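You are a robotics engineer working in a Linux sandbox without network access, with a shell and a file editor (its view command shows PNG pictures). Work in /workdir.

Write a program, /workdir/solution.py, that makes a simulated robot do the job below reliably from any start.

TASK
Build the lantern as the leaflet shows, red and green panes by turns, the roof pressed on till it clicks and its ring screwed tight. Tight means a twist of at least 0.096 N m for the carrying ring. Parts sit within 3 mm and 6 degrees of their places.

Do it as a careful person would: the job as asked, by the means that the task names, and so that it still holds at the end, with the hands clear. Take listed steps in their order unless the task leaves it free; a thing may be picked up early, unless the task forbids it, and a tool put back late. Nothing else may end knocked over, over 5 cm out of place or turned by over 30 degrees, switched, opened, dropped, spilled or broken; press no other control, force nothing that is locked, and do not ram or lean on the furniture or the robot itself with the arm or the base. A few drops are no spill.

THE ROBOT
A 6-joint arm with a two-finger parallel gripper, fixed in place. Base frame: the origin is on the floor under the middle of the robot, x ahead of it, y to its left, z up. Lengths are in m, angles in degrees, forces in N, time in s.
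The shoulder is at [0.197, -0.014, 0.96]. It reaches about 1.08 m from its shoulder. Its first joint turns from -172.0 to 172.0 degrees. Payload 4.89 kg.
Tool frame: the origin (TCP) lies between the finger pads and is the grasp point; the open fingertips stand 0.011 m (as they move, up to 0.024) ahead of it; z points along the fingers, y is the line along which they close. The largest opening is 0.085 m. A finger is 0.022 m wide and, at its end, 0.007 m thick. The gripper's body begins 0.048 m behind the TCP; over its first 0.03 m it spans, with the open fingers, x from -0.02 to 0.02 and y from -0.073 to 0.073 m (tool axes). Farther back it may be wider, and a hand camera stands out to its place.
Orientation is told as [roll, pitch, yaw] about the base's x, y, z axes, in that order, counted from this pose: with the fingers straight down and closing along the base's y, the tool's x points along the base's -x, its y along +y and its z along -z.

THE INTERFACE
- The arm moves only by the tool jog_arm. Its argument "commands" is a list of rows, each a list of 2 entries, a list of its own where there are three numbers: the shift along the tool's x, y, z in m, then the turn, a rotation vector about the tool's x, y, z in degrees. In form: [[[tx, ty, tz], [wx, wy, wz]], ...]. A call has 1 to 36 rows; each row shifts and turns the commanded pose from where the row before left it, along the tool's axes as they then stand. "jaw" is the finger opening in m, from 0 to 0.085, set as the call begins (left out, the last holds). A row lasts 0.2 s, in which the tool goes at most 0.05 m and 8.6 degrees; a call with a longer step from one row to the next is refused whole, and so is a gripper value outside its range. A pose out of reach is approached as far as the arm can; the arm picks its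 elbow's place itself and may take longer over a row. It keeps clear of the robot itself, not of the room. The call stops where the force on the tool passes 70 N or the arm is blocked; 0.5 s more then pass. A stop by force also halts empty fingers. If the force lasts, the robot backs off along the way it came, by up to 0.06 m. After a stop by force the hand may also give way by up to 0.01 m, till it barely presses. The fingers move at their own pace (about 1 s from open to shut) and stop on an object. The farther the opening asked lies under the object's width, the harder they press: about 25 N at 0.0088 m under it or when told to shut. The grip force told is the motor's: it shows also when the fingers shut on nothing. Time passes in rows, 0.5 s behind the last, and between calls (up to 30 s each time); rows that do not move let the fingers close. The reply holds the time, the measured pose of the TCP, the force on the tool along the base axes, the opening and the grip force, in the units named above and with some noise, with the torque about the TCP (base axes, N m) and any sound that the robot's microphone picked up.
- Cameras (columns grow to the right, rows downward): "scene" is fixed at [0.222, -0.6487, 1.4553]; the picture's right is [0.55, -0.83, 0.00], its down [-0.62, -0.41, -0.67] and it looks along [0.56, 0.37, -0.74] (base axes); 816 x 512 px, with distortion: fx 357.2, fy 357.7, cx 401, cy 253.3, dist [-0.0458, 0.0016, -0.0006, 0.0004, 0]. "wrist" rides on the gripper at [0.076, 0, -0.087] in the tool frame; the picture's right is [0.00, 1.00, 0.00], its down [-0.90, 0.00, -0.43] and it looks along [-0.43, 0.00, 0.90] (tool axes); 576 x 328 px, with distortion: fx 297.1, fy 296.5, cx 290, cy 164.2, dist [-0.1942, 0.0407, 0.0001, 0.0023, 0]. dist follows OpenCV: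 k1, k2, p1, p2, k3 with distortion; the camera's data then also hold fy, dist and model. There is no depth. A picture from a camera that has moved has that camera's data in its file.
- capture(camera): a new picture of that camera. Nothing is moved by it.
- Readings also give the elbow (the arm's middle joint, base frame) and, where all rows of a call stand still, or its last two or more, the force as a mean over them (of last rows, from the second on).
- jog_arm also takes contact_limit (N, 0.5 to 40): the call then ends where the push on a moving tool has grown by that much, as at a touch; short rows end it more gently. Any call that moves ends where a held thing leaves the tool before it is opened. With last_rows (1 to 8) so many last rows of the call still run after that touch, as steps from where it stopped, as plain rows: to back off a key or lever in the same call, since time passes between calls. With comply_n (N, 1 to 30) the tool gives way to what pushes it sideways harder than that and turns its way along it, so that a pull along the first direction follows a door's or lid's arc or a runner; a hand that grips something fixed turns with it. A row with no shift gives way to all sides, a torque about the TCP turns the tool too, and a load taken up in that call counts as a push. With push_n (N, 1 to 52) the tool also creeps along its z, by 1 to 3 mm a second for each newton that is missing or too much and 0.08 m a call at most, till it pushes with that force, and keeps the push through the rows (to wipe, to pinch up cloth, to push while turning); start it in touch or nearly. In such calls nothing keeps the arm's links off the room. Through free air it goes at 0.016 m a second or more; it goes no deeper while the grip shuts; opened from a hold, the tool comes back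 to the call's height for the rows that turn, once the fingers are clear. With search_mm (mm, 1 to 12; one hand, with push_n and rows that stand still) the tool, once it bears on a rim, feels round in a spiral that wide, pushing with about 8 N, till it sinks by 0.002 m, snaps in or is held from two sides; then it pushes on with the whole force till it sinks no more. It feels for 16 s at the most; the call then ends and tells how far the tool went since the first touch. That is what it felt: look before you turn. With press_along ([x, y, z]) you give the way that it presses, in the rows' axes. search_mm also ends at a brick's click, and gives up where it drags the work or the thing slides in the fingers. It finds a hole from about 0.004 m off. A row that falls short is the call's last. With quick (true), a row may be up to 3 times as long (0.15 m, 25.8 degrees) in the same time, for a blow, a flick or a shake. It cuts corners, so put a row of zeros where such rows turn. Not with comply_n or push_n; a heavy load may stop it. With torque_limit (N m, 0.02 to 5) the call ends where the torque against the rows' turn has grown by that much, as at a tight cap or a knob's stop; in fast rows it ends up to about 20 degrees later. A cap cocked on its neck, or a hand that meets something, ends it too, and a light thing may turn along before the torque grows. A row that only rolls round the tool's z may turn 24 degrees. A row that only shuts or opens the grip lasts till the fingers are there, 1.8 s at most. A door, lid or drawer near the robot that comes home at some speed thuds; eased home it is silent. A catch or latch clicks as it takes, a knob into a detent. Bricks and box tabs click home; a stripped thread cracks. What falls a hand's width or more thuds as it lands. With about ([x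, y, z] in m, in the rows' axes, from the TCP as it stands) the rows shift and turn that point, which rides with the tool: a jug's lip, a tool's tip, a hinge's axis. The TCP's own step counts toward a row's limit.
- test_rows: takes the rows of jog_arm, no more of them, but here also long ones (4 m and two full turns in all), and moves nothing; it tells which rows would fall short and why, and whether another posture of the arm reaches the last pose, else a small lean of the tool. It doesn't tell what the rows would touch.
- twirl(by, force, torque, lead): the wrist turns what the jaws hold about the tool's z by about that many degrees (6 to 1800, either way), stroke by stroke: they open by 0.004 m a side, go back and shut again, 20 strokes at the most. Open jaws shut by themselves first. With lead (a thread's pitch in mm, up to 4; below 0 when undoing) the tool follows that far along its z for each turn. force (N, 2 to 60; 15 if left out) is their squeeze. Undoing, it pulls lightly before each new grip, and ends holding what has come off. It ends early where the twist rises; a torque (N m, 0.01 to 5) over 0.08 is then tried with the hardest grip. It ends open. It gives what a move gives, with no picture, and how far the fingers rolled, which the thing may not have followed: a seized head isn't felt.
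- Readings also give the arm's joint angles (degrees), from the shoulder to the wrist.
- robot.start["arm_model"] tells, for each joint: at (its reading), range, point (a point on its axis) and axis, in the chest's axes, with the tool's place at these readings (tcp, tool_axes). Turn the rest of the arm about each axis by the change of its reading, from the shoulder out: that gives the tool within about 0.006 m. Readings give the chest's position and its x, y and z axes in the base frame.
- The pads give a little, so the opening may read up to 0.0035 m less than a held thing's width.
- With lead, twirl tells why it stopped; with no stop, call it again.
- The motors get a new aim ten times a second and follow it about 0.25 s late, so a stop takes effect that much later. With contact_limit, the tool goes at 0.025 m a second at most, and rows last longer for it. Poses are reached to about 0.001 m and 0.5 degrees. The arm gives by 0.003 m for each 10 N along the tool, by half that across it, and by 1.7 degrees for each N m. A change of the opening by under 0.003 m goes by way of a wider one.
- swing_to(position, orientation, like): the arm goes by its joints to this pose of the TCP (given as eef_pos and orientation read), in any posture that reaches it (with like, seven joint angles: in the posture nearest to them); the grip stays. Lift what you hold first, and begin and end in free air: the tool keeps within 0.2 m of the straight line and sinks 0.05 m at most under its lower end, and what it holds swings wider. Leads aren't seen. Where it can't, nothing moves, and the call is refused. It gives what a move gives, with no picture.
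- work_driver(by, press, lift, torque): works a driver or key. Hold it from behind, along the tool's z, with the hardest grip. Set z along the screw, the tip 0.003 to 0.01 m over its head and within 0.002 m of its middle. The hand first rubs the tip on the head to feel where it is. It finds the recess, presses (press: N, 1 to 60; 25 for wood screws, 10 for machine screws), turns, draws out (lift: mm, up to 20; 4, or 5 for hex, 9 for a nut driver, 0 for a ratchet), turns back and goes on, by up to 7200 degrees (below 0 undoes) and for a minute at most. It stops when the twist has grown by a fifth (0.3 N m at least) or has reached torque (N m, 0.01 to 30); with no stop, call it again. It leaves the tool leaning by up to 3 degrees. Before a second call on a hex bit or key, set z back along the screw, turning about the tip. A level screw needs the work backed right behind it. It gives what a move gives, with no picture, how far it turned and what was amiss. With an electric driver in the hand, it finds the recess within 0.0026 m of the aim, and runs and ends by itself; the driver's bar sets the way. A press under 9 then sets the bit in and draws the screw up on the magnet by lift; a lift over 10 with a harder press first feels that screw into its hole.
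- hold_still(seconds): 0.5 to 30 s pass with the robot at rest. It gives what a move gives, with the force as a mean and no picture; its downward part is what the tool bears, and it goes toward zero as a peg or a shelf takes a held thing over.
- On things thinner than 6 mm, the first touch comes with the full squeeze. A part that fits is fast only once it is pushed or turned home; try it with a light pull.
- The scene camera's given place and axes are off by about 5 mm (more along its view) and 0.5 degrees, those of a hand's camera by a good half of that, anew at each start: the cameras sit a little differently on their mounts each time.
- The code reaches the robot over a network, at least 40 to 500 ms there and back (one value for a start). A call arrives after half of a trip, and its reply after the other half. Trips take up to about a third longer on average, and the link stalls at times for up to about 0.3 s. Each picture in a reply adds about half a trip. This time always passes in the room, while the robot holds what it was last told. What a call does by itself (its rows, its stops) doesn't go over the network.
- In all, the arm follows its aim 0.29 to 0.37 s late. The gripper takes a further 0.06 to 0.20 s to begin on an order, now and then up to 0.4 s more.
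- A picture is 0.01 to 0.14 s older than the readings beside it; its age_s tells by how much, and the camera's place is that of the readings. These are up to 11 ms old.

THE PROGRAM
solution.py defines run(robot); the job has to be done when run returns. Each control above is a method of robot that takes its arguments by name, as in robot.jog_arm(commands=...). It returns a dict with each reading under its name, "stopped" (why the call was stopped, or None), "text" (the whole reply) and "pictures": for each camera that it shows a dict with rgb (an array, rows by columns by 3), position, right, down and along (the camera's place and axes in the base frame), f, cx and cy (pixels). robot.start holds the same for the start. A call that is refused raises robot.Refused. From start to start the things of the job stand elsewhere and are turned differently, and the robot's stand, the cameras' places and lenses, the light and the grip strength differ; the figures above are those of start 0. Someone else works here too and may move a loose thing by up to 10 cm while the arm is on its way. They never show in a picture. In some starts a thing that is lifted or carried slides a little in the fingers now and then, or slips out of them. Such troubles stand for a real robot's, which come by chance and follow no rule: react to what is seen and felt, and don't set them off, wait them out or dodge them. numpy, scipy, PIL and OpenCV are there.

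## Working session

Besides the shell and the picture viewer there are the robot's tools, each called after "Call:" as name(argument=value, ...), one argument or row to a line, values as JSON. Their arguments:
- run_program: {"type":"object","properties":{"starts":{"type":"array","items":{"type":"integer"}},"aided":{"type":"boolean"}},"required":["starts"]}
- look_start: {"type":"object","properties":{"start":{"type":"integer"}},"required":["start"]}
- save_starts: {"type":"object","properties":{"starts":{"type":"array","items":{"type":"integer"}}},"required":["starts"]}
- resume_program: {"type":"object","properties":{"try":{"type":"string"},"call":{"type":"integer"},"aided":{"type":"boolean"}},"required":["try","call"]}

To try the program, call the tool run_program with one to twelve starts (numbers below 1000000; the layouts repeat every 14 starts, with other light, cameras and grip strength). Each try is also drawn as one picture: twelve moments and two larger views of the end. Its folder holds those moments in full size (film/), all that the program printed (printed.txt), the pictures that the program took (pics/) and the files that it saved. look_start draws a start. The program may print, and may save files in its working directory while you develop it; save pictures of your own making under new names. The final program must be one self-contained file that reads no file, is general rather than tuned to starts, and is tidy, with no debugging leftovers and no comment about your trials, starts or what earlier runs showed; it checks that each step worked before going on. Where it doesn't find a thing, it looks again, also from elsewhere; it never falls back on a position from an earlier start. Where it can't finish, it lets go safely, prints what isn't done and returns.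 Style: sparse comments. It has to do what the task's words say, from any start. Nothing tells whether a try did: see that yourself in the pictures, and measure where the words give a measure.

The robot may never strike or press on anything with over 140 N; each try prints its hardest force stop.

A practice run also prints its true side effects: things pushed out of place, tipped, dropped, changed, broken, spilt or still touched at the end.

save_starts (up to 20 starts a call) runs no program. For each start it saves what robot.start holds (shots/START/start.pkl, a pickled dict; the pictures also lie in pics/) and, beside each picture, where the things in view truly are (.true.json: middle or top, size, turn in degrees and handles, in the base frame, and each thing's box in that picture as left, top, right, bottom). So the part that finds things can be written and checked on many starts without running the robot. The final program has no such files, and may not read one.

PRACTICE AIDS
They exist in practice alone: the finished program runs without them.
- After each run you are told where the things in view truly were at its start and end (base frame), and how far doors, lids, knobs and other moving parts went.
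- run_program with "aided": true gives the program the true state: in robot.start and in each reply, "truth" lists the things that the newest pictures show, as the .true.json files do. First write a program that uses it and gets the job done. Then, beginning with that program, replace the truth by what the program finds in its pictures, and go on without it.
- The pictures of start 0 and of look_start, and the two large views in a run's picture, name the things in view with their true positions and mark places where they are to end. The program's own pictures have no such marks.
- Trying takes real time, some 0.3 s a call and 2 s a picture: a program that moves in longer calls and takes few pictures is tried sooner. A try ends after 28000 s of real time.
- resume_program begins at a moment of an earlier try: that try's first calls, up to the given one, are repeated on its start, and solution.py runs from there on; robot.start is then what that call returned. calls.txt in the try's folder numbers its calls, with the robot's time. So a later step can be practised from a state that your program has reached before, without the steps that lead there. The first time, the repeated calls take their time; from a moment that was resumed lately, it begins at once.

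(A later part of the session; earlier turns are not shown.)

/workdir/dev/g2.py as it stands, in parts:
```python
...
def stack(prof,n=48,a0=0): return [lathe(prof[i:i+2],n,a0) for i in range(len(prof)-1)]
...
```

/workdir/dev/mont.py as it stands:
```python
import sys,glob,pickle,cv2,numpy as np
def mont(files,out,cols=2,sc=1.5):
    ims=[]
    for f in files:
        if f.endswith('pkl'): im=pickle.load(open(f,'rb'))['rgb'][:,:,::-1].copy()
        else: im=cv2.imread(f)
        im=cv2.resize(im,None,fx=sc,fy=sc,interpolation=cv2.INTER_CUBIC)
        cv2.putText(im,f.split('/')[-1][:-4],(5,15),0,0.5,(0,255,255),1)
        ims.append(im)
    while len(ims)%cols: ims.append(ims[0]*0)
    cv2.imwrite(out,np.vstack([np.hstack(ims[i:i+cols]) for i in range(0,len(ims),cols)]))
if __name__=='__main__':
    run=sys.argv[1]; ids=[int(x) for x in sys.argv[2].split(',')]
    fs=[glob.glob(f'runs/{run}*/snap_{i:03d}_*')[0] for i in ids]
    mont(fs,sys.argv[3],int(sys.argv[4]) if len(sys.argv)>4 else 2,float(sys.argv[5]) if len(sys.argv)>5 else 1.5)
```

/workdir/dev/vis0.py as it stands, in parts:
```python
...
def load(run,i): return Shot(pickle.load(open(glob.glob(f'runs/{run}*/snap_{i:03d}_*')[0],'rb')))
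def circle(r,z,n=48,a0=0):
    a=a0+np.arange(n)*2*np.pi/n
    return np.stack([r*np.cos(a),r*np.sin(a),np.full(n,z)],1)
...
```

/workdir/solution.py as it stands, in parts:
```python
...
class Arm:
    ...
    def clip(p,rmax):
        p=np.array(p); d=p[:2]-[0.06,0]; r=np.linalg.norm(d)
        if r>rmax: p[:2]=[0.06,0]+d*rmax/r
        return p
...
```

```bash
cd /workdir
cat > dev/lay.py <<'E'
import json,numpy as np,cv2
ims=[]
for s in range(14):
    T=json.load(open(f'shots/{s}/pics/000_scene.true.json'))['things']
    im=np.full((300,470,3),255,np.uint8); k=420
    def px(x,y):
        u=(x-y)/2**.5; v=(x+y)/2**.5
        return (int(320-(v)*k+30),int(300-(u-0.52)*k))
    for r in (0.836,0.915):
        cv2.circle(im,px(.06,0),int(r*k),(200,200,200),1)
    for t in T:
        x,y,z=t['centre']; sx,sy,sz=t['size']; n=t['name']; a=np.radians(t.get('yaw',0))
        c={'red':(0,0,255),'gre':(0,160,0),'pie':(90,90,90),'lan':(0,150,200),'can':(200,100,0),'tea':(200,0,200)}.get(n[:3],(0,0,0))
        if 'lantern' in n:
            P=[px(x+.0745*np.cos(a+np.pi/6+i*np.pi/3),y+.0745*np.sin(a+np.pi/6+i*np.pi/3)) for i in range(6)]
            cv2.polylines(im,[np.array(P)],True,c if 'base' in n else (0,0,0),1)
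        elif n[:3] in('can','tea'): cv2.circle(im,px(x,y),int(sx/2*k),c,1)
        else:
            P=[px(x+i*sx/2*np.cos(a)-j*sy/2*np.sin(a),y+i*sx/2*np.sin(a)+j*sy/2*np.cos(a)) for i,j in((1,1),(1,-1),(-1,-1),(-1,1))]
            cv2.polylines(im,[np.array(P)],True,c,1)
    cv2.putText(im,str(s),(5,20),0,.6,(0,0,0),1); cv2.rectangle(im,(0,0),(469,299),(0,0,0))
    ims.append(im)
    if s==0: print(set(t['name'] for t in T))
ims+=[ims[0]*0]*2
cv2.imwrite('v/a.png',np.vstack([np.hstack(ims[i:i+4]) for i in range(0,16,4)]))
E
python3 dev/lay.py; python3 - <<'E'
import sys,glob; sys.path.insert(0,'/workdir/dev')
from mont import mont
import os; os.chdir('/workdir')
g=lambda r,i:glob.glob(f'runs/{r}*/snap_{i:03d}_*')[0]
mont([g('005',0),g('005',3),g('005',7),g('005',28),g('006',1),g('006',13),g('006',14),g('006',16),g('008',2)],'v/b.png',3,1.1)
E
```

```text
{'pierced band', 'lantern base', 'lantern roof', 'green glass pane', 'red glass pane', 'candle cup', 'tea light'}
```

View /workdir/v/a.png

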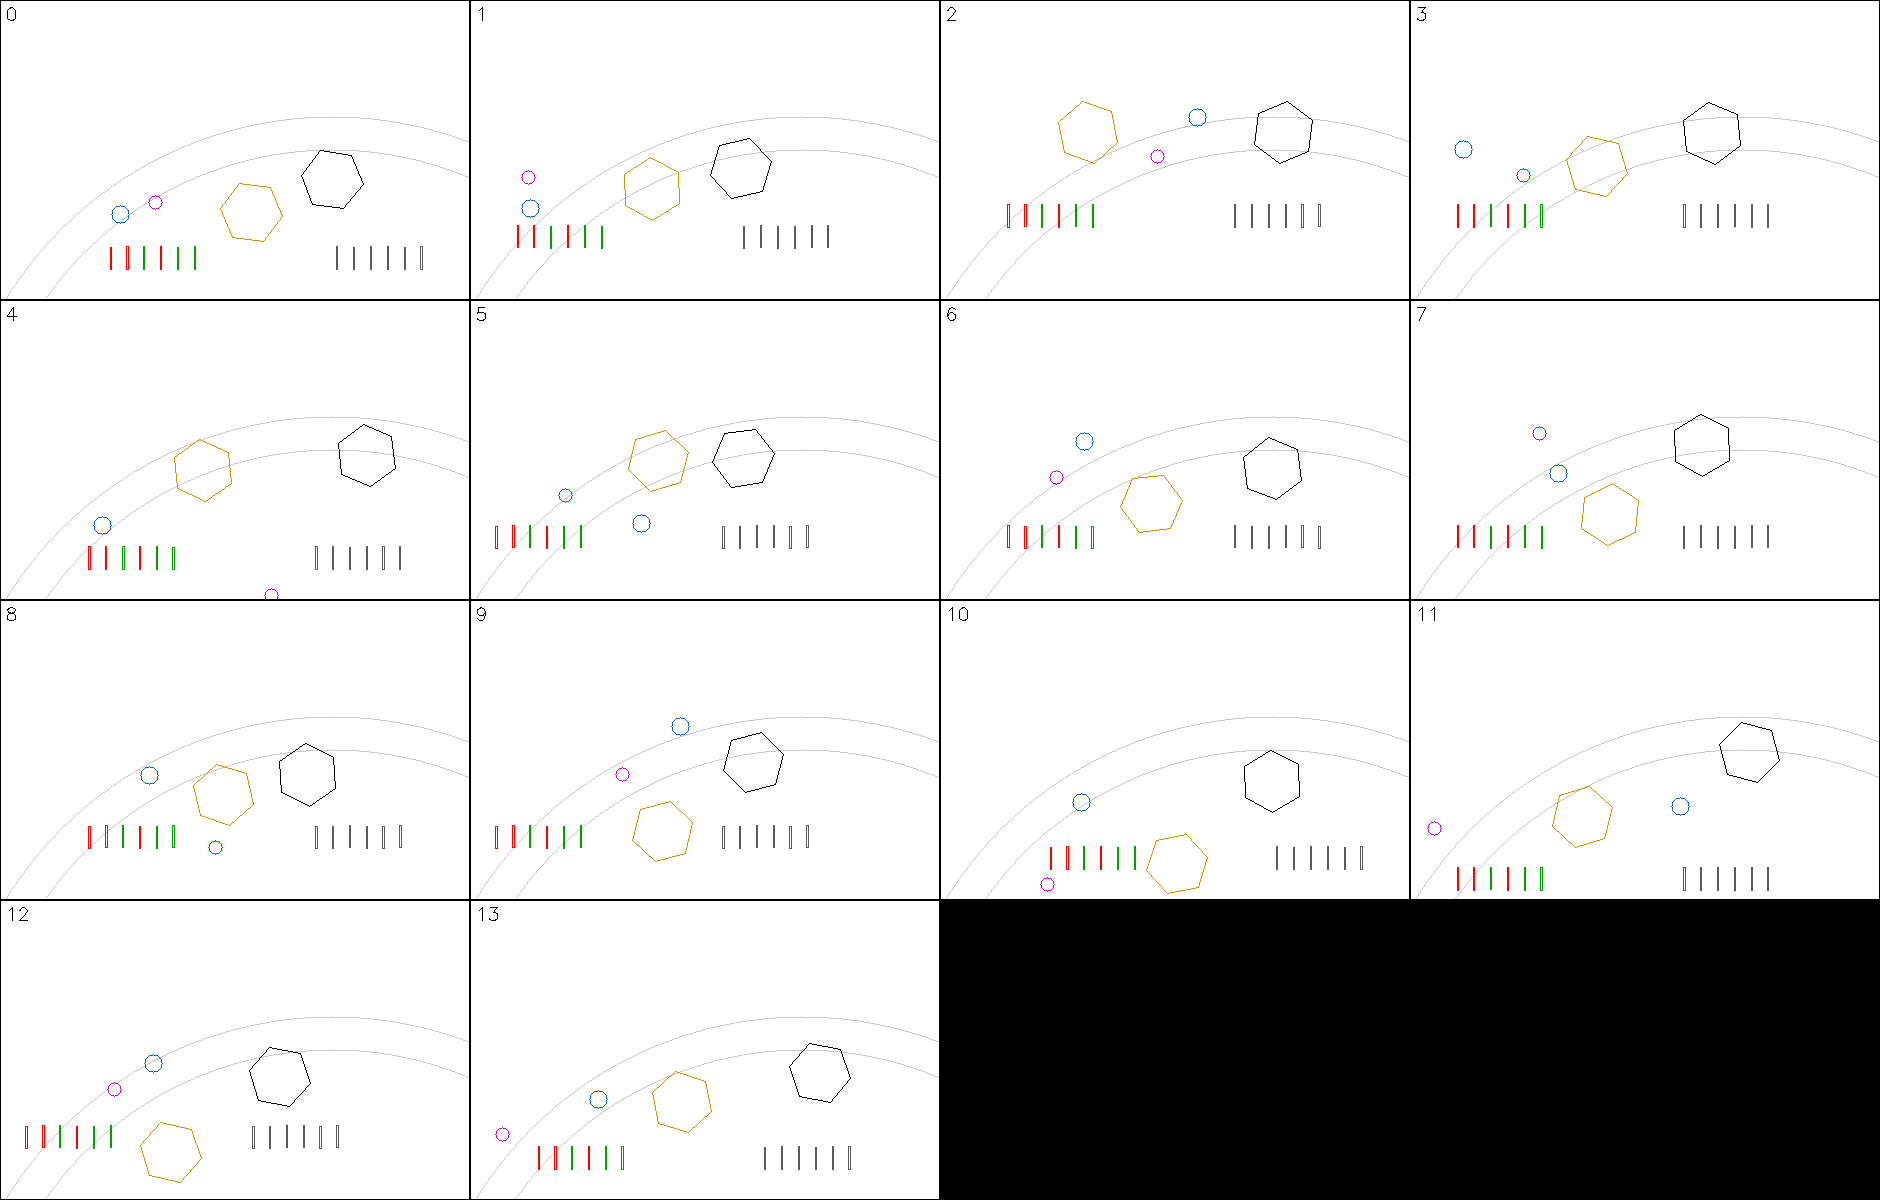

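View /workdir/v/b.png

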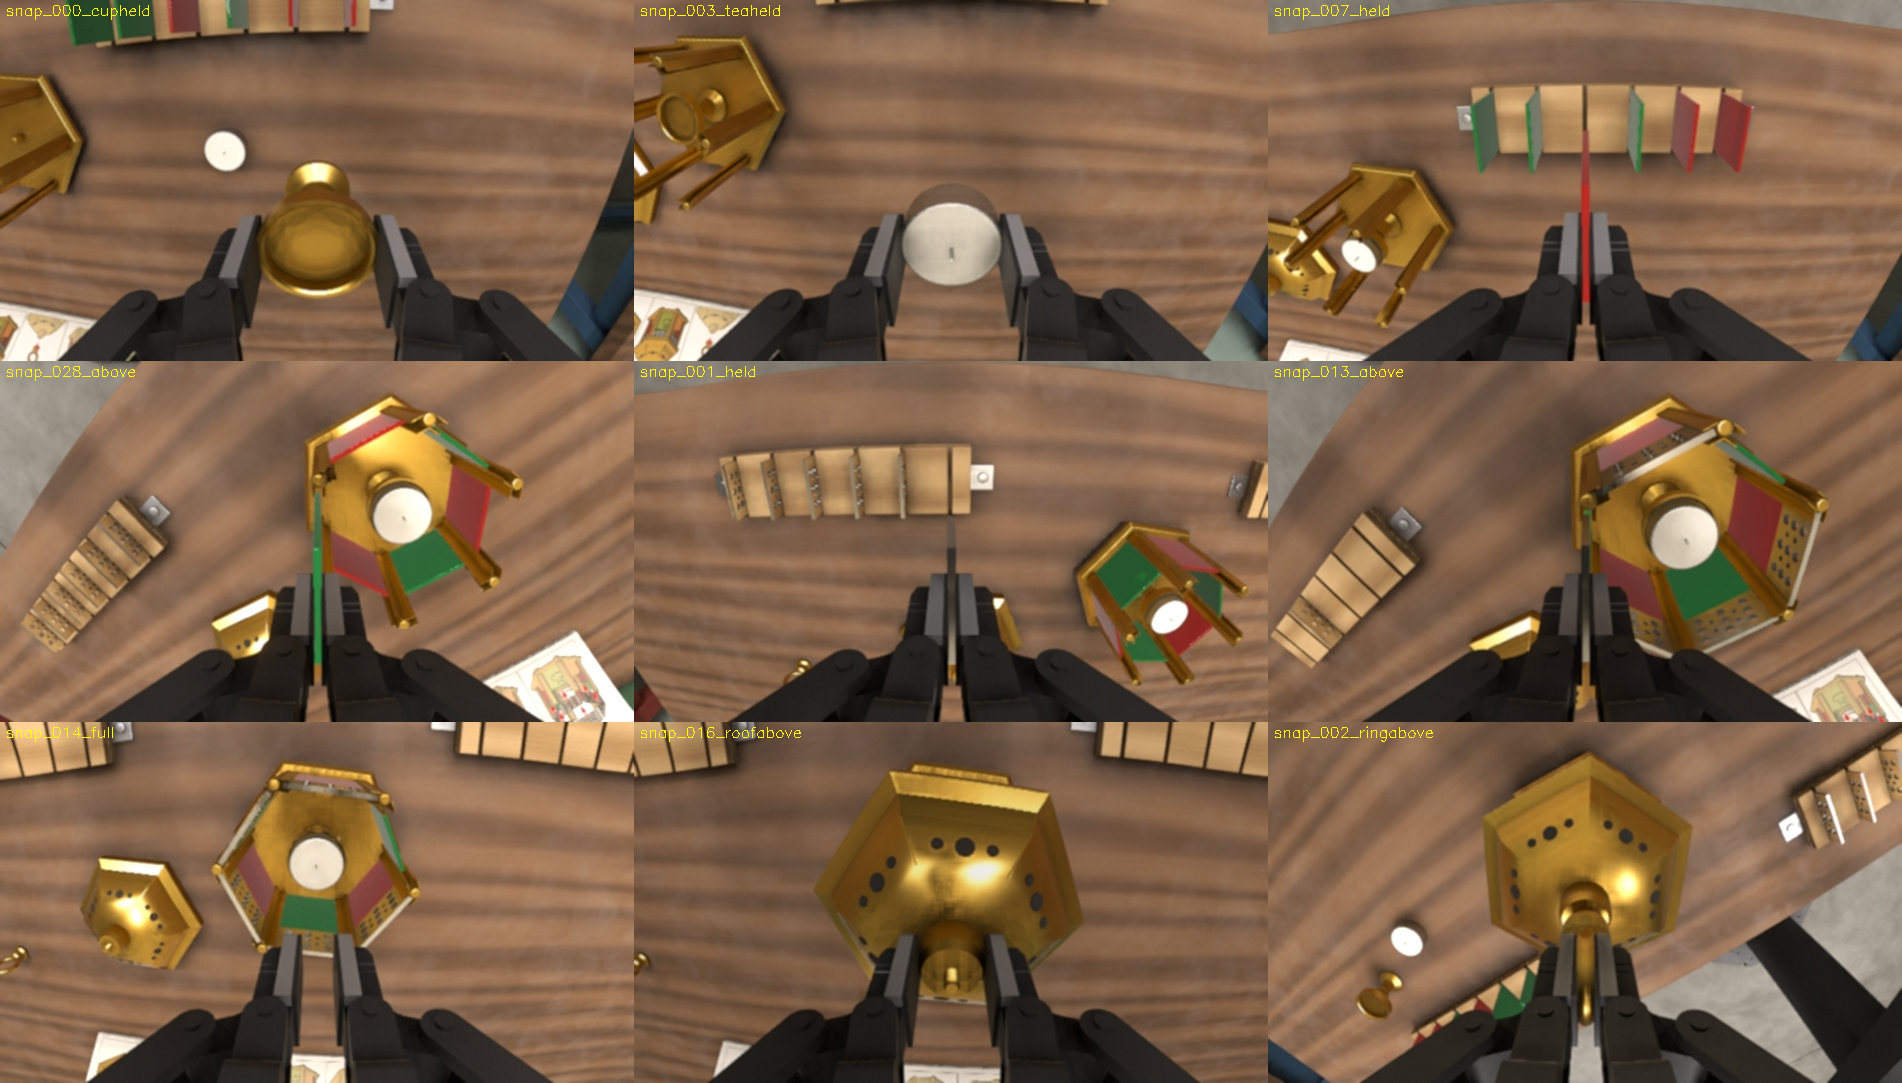

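```bash
cd /workdir; python3 - <<'E'
import sys,glob,pickle,cv2,numpy as np
g=lambda r,i:pickle.load(open(glob.glob(f'runs/{r}/snap_{i:03d}_*')[0],'rb'))
ims=[]
for i in (1,2,4,5,6,7,8,9,10,11,12,13):
    d=g('006_start0',i); c=int(d['cx']); ims.append(cv2.resize(d['rgb'][110:310,c-20:c+20,::-1],None,fx=3.5,fy=3.5,interpolation=cv2.INTER_CUBIC))
a=np.hstack(ims)
ims=[]
for r,i in (('011_start1',12),('011_start2',7),('011_start6',12),('011_start7',12)):
    d=g(r,i); ims.append(cv2.resize(d['rgb'][85:215,100:500,::-1],None,fx=2.1,fy=2.1,interpolation=cv2.INTER_CUBIC))
b=np.vstack([np.hstack(ims[:2]),np.hstack(ims[2:])])
cv2.imwrite('v/a.png',np.vstack([a,b]))
E
```

```text
(no output)
```

View /workdir/v/a.png

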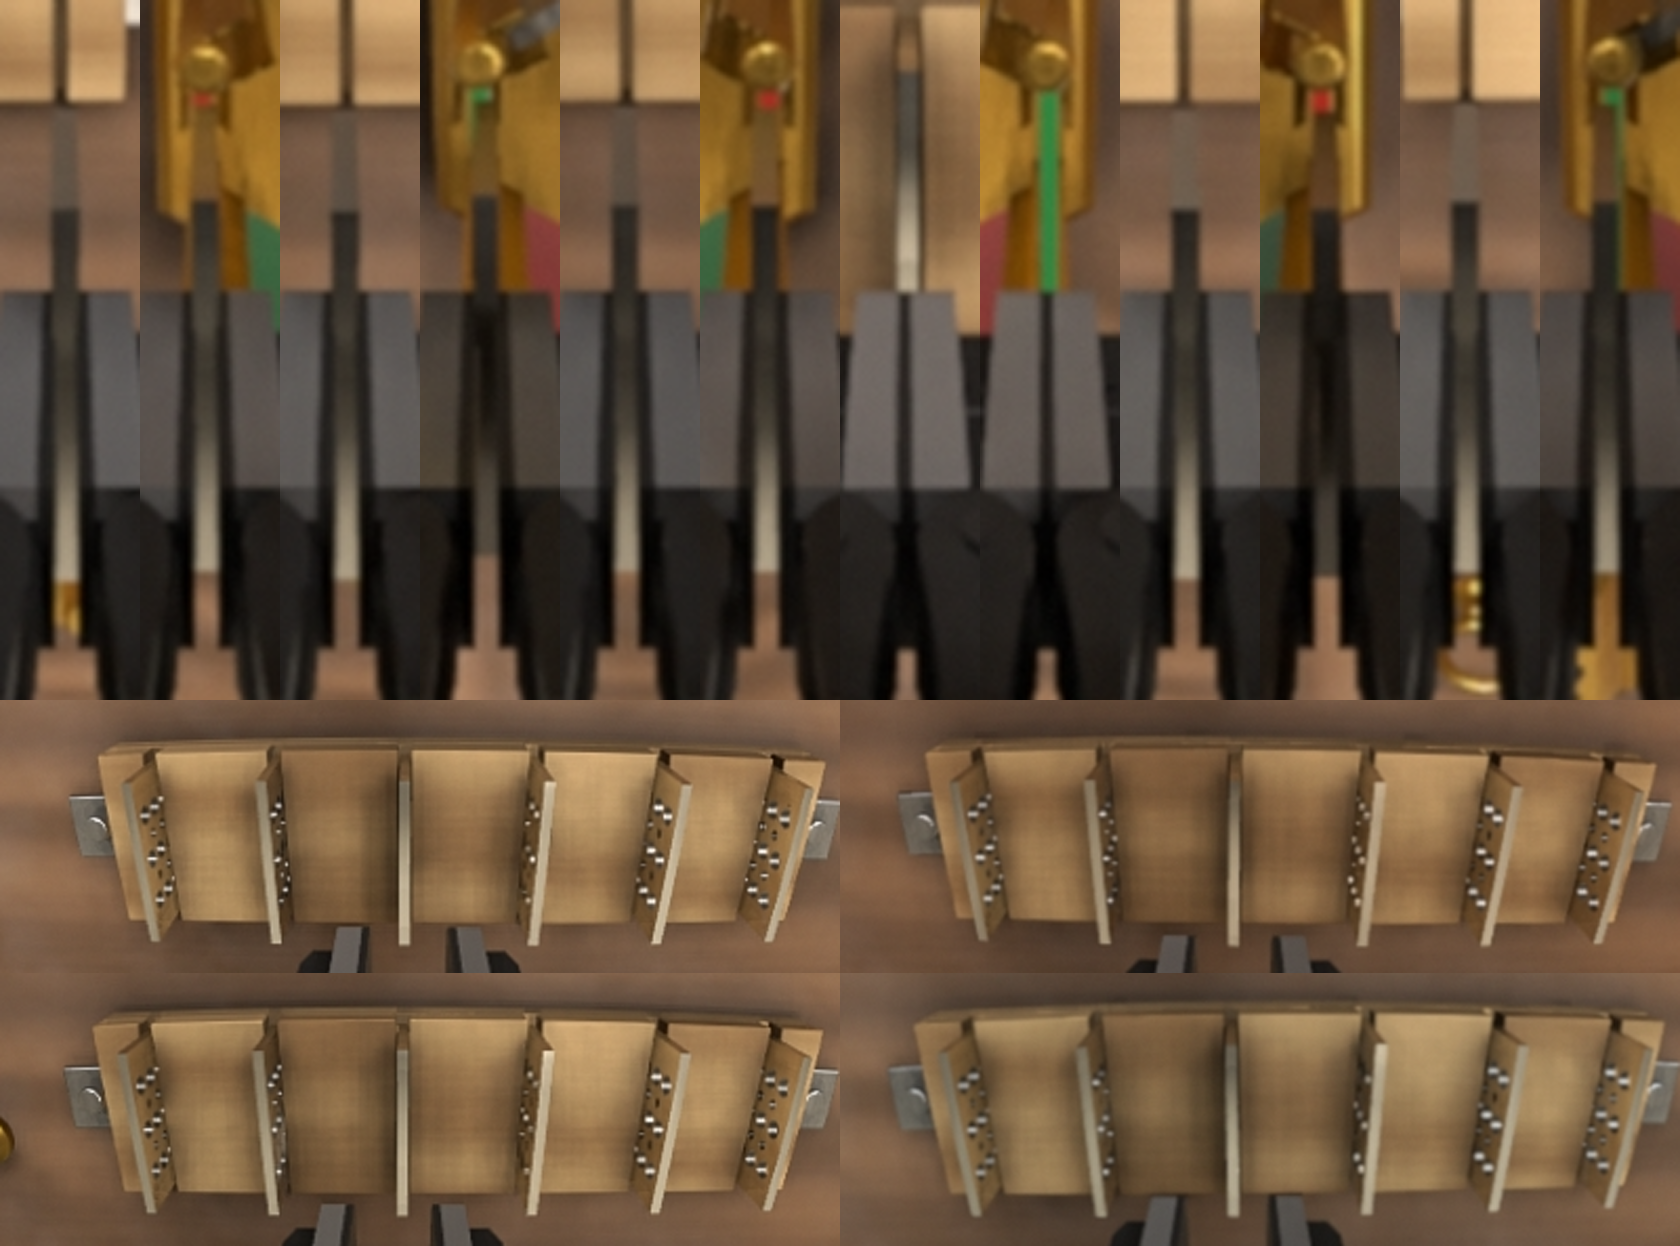

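```bash
mkdir -p /workdir/src; cd /workdir
cat > src/p1_geom.py <<'E'
"""Builds the lantern: cup, tea light, red panes, green panes, bands, roof, ring.

Lengths are in mm and angles in degrees; only the class Arm speaks metres.
A pose is a 4 x 4 matrix. A thing's origin lies in the middle of its underside.
"""
import cv2
import numpy as np
from scipy.spatial.transform import Rotation

# Sizes of the kit's parts.
FLOOR, POST_TOP, POST_RADIUS, CHANNEL = 18.0, 110.0, 62.7, 53.65
SHEET_WIDTH, SHEET_THICK, PANE_HEIGHT, BAND_HEIGHT = 53.0, 3.0, 62.0, 28.0
RACK_SIZE, SLOT_FLOOR, SLOTS = (60.0, 228.0, 16.0), 8.0, np.arange(-100.0, 101.0, 40.0)
CUP_HEIGHT, TEA_HEIGHT, KNOB_TOP, STUD_TOP, RING_HEIGHT = 50.2, 17.0, 64.5, 73.5, 48.5
TEA_SEAT, ROOF_SEAT, RING_START, RING_PITCH = 61.0, 102.0, 172.4, 1.0

UP = np.array([0.0, 0.0, 1.0])


class Trouble(Exception):
    """A step can't be finished."""


def wrap(angle, period=360.0, near=0.0):
    return (angle - near + period / 2) % period - period / 2 + near


def heading(vector):
    return np.degrees(np.arctan2(vector[1], vector[0]))


def towards(angle):
    return np.array([np.cos(np.radians(angle)), np.sin(np.radians(angle)), 0.0])


def pose(place=(0, 0, 0), turn=(0, 0, 0)):
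    result = np.eye(4)
    result[:3, :3] = Rotation.from_rotvec(np.radians(turn)).as_matrix()
    result[:3, 3] = place
    return result


def standing(place, yaw=0.0):
    return pose(place, (0, 0, yaw))


def tool_pose(place, yaw, lean=0.0):
    """Fingers down, then leaned towards the heading yaw; the camera looks that way too."""
    return standing(place, yaw) @ pose(turn=(0, 180 - lean, 0))


def raised(frame, height):
    return pose(UP * height) @ frame


def at(frame):
    return frame[:3, 3]


def yaw_of(frame):
    return heading(frame[:3, 1]) - 90


def turn_between(first, second):
    return np.degrees(Rotation.from_matrix(first[:3, :3].T @ second[:3, :3]).as_rotvec())


def apply(frame, points):
    return np.asarray(points) @ frame[:3, :3].T + at(frame)


def inverse(frame):
    return np.linalg.inv(frame)


def length(vector):
    return np.linalg.norm(vector, axis=-1)


def lathe(profile, sides=36):
    angles = np.radians(30 + np.arange(sides) * 360 / sides)
    stretch = 1 / np.cos(np.pi / sides)
    return np.array([[r * stretch * np.cos(a), r * stretch * np.sin(a), z]
                     for r, z in profile for a in angles])


def box(xs, ys, zs):
    return np.array([[x, y, z] for x in xs for y in ys for z in zs], float)


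def prism(half_width, section):
    return np.array([[x, y, z] for x in (-half_width, half_width) for y, z in section], float)


def hoop(radius, wire, height, pieces=18):
    a, b = np.meshgrid(np.linspace(0, 2 * np.pi, pieces + 1), np.arange(10) * np.pi / 5, indexing="ij")
    out = radius + wire * np.cos(b)
    rings = np.stack([out * np.cos(a), wire * np.sin(b), height + out * np.sin(a)], -1)
    return [rings[i:i + 2].reshape(-1, 3) for i in range(pieces)]


def base_shape():
    parts = [lathe([(64.5, 10.5), (64.5, 14.5), (62.2, 16.8)], 6)]
    for side in range(6):
        spin = standing((0, 0, 0), 60 * side)
        for sign in (1, -1):
            parts.append(apply(spin, box((50.0, 57.3), (23 * sign, 29.1 * sign), (16.8, POST_TOP))))
        parts.append(apply(spin, lathe([(2.9, 16.8), (2.9, POST_TOP)], 12) + towards(30) * POST_RADIUS))
    return parts


# A shape is a list of convex parts.
SHAPES = {
    "base": base_shape(),
    "roof": [lathe([(62.6, 0), (62.6, 11.1), (54.5, 15.6)], 6),
             lathe([(54.5, 15.6), (42.8, 32.7), (27.9, 44.8), (12.2, 51)], 6),
             lathe([(12.2, 40), (12.2, KNOB_TOP)]), lathe([(2.2, 50), (2.2, STUD_TOP)], 12)],
    "cup": [lathe([(15.8, 0), (15.8, 1.4), (7.1, 8.5)]), lathe([(7.1, 5), (7.1, 40)]),
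            lathe([(7.1, 32.8), (22.2, 42.6), (22.2, CUP_HEIGHT)])],
    "ring": [lathe([(10.15, 0), (10.15, 3.1), (7.3, 5.7)], 24),
             lathe([(7.3, 3), (7.3, 13.4), (3, 16.4)], 24)] + hoop(14.9, 2.63, 31),
    "tea": [lathe([(19, TEA_HEIGHT - 0.01), (19, TEA_HEIGHT)])],
    "rack": [box(*[(-s / 2, s / 2) for s in RACK_SIZE[:2]], (RACK_SIZE[2] - 0.01, RACK_SIZE[2]))],
}
PERIOD = {"base": 60, "roof": 60, "ring": 180, "rack": 180}


def fingertip(opening):
    """How far the fingertips stand ahead of the TCP."""
    return 24 - 57.15 + np.sqrt(57.15 ** 2 - (opening / 2 - 5.5) ** 2)


def finger_shape(opening):
    y, z = opening / 2, fingertip(opening)
    finger = [prism(11, [(y, z), (y + 7, z), (y + 7.5, z - 37), (y, z - 37)]),
              prism(7.5, [(y + 7, z - 3), (y + 14, z - 16), (y + 15, z - 37), (y + 7, z - 37)]),
              prism(13.5, [(y + 1, z - 37), (y + 16, z - 33), (y + 31, z - 48), (y + 1, z - 50)]),
              prism(19.5, [(y + 1, z - 41), (y + 10, z - 38), (y + 31, z - 50), (66, -72), (66, -90), (7, -90)])]
    return finger + [part * (1, -1, 1) for part in finger]
E
cat > src/p2_vision.py <<'E'


class Shot:
    """A picture from the hand camera, with its colours measured against the table's wood."""

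    def __init__(self, picture, tool, opening, eye):
        self.eye, self.tool = eye, tool
        self.rgb = picture["rgb"].astype(np.float32)
        self.told = pose(np.array(picture["position"]) * 1000)
        axes = np.array([picture["right"], picture["down"], picture["along"]]).T
        self.told[:3, :3] = Rotation.from_matrix(axes).as_matrix()
        self.focal = np.array([picture["f"], picture["fy"]])
        self.centre = np.array([picture["cx"], picture["cy"]])
        self.dist = np.array(picture["dist"], float)
        self.seen = 1 - self.silhouette([apply(tool, part) for part in finger_shape(opening)], 4)
        self.layers = None

    @property
    def camera(self):
        return self.told @ self.eye.mount

    def flat(self, points):
        local = apply(inverse(self.camera), points)
        return local[..., :2] / np.maximum(local[..., 2:], 5.0)

    def bend(self, flat):
        x, y = flat[..., 0], flat[..., 1]
        k1, k2, p1, p2 = self.dist[:4]
        r = np.minimum(x * x + y * y, 2.5)
        gain = 1 + r * (k1 + r * k2)
        bent = np.stack([x * gain + 2 * p1 * x * y + p2 * (r + 2 * x * x),
                         y * gain + p1 * (r + 2 * y * y) + 2 * p2 * x * y], -1)
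        return bent * self.focal + self.centre

    def pixel(self, points):
        return self.bend(self.flat(points))

    def silhouette(self, parts, grow=0):
        mask = np.zeros(self.rgb.shape[:2], np.uint8)
        for part in parts:
            hull = cv2.convexHull(np.clip(self.flat(part), -3, 3).astype(np.float32))[:, 0]
            steps = np.linspace(0, 1, 6, endpoint=False)[:, None]
            rim = (hull[:, None] * (1 - steps) + np.roll(hull, -1, 0)[:, None] * steps).reshape(-1, 2)
            cv2.fillPoly(mask, [np.round(self.bend(rim)).astype(np.int32)], 1)
        return cv2.dilate(mask, disc(grow)).astype(np.float32)

    def __getitem__(self, name):
        if self.layers is None:
            self.layers = colour_layers(self.rgb / self.eye.wood)
        return self.layers[name]


def disc(radius):
    return cv2.getStructuringElement(cv2.MORPH_ELLIPSE, (2 * radius + 1, 2 * radius + 1))


def ramp(value, low, high):
    return np.clip((value - low) / (high - low), 0, 1).astype(np.float32)


def wood_colour(shots):
    pixels = np.vstack([shot.rgb[::4, ::4].reshape(-1, 3) for shot in shots])
    red, green, blue = pixels.T
    brown = (red > 1.15 * green) & (red < 1.7 * green) & (green > 1.08 * blue) & (green < 1.6 * blue)
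    return np.median(pixels[brown & (green > 45)], axis=0)


def colour_layers(relative):
    red, green, blue = (relative[..., i].astype(np.float32) for i in range(3))
    light = 0.3 * red + 0.7 * green
    yellow = light - blue
    tint = yellow / (light + 0.1)
    warm = (red - green) / (light + 0.1)
    cool = (blue - red) / (light + 0.1)
    layers = {"light": light, "yellow": yellow, "tint": tint, "blue": blue, "warm": warm, "cool": cool}
    layers["brass"] = ramp(tint, 0.2, 0.34) * ramp(warm, -0.5, -0.35) * ramp(warm, 0.45, 0.3)
    layers["red"] = ramp(warm, 0.25, 0.45)
    layers["green"] = ramp(warm, -0.5, -0.7)
    layers["white"] = ramp(blue, 1.8, 2.3)
    layers["pale"] = ramp(tint, 0.03, 0.08) * ramp(tint, 0.34, 0.26) * ramp(light, 0.6, 0.9)
    layers["wood"] = ramp(abs(tint), 0.1, 0.06) * ramp(abs(warm), 0.14, 0.09) * ramp(light, 0.4, 0.55)
    return layers


class Eye:
    def __init__(self):
        self.mount, self.wood = np.eye(4), None
E
cat > dev/off.py <<'E'
import glob,pickle,os,sys,json,time
os.chdir('/workdir')
for f in sorted(glob.glob('src/p*.py')): exec(compile(open(f).read(),f,'exec'))
np.set_printoptions(precision=2,suppress=True,linewidth=200)
def loadrun(run,ids=None,eye=None,tag=None):
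    fs=sorted(glob.glob(f'runs/{run}/snap_*.pkl'))
    if ids is not None: fs=[f for f in fs if int(os.path.basename(f)[5:8]) in ids]
    if tag: fs=[f for f in fs if tag in os.path.basename(f)]
    new=eye is None; eye=eye or Eye(); out=[]
    for f in fs:
        d=pickle.load(open(f,'rb')); T=np.eye(4); T[:3,:3]=d['R']; T[:3,3]=d['p']*1000
        s=Shot(d,T,d['rep']['gripper_width']*1000,eye); s.tag=os.path.basename(f)[5:-4]; s.d=d; out.append(s)
    if new: eye.wood=wood_colour(out[:8])
    return out
def truth(s):
    T=json.load(open(f'shots/{s%14}/pics/000_scene.true.json'))['things']
    return [(t['name'],np.array(t['centre'])*1000,t['yaw']) for t in T]
def tile(ims,out,cols=3):
    h=max(i.shape[0] for i in ims); w=max(i.shape[1] for i in ims)
    ims=[cv2.copyMakeBorder(i,0,h-i.shape[0],0,w-i.shape[1],0) for i in ims]
    while len(ims)%cols: ims.append(ims[0]*0)
    cv2.imwrite(out,np.vstack([np.hstack(ims[i:i+cols]) for i in range(0,len(ims),cols)]))
def bgr(s): return s.rgb[:,:,::-1].astype(np.uint8).copy()
def masks(s):
    im=np.zeros(s.rgb.shape,np.float32)
    for k,c in dict(wood=(30,50,80),pale=(255,120,0),brass=(0,220,255),red=(0,0,255),green=(0,200,0),white=(255,255,255)).items():
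        m=s[k][...,None]; im=im*(1-m)+m*np.array(c)
    im=im.astype(np.uint8)
    cs=cv2.findContours((s.seen<.5).astype(np.uint8),cv2.RETR_LIST,cv2.CHAIN_APPROX_NONE)[0]; cv2.drawContours(im,cs,-1,(255,0,255),1)
    return im
E
cat > dev/t3.py <<'E'
exec(open('/workdir/dev/off.py').read())
ims=[]
for st in (1,2,3,6,7,10):
    S=loadrun(f'011_start{st}'); print(st,S[0].eye.wood)
    ims+=[masks(S[1]),masks(S[2]),masks(S[-3])]
tile(ims[:12],'v/a.png')
S=loadrun('002_start0',(27,28,29,26))+loadrun('005_start0',(0,7)); ims=[]
for s in S:
    im=(255*(bgr(s)/255.)**.5).astype(np.uint8); cs=cv2.findContours((s.seen<.5).astype(np.uint8),cv2.RETR_LIST,cv2.CHAIN_APPROX_NONE)[0]; cv2.drawContours(im,cs,-1,(255,0,255),1); ims.append(im[150:])
tile(ims,'v/b.png')
E
python3 dev/t3.py
```

```text
1 [127.  95.  72.]
2 [124.  91.  67.]
3 [121.  91.  68.]
6 [125.  94.  70.]
7 [124.  96.  74.]
10 [124.  93.  69.]
```

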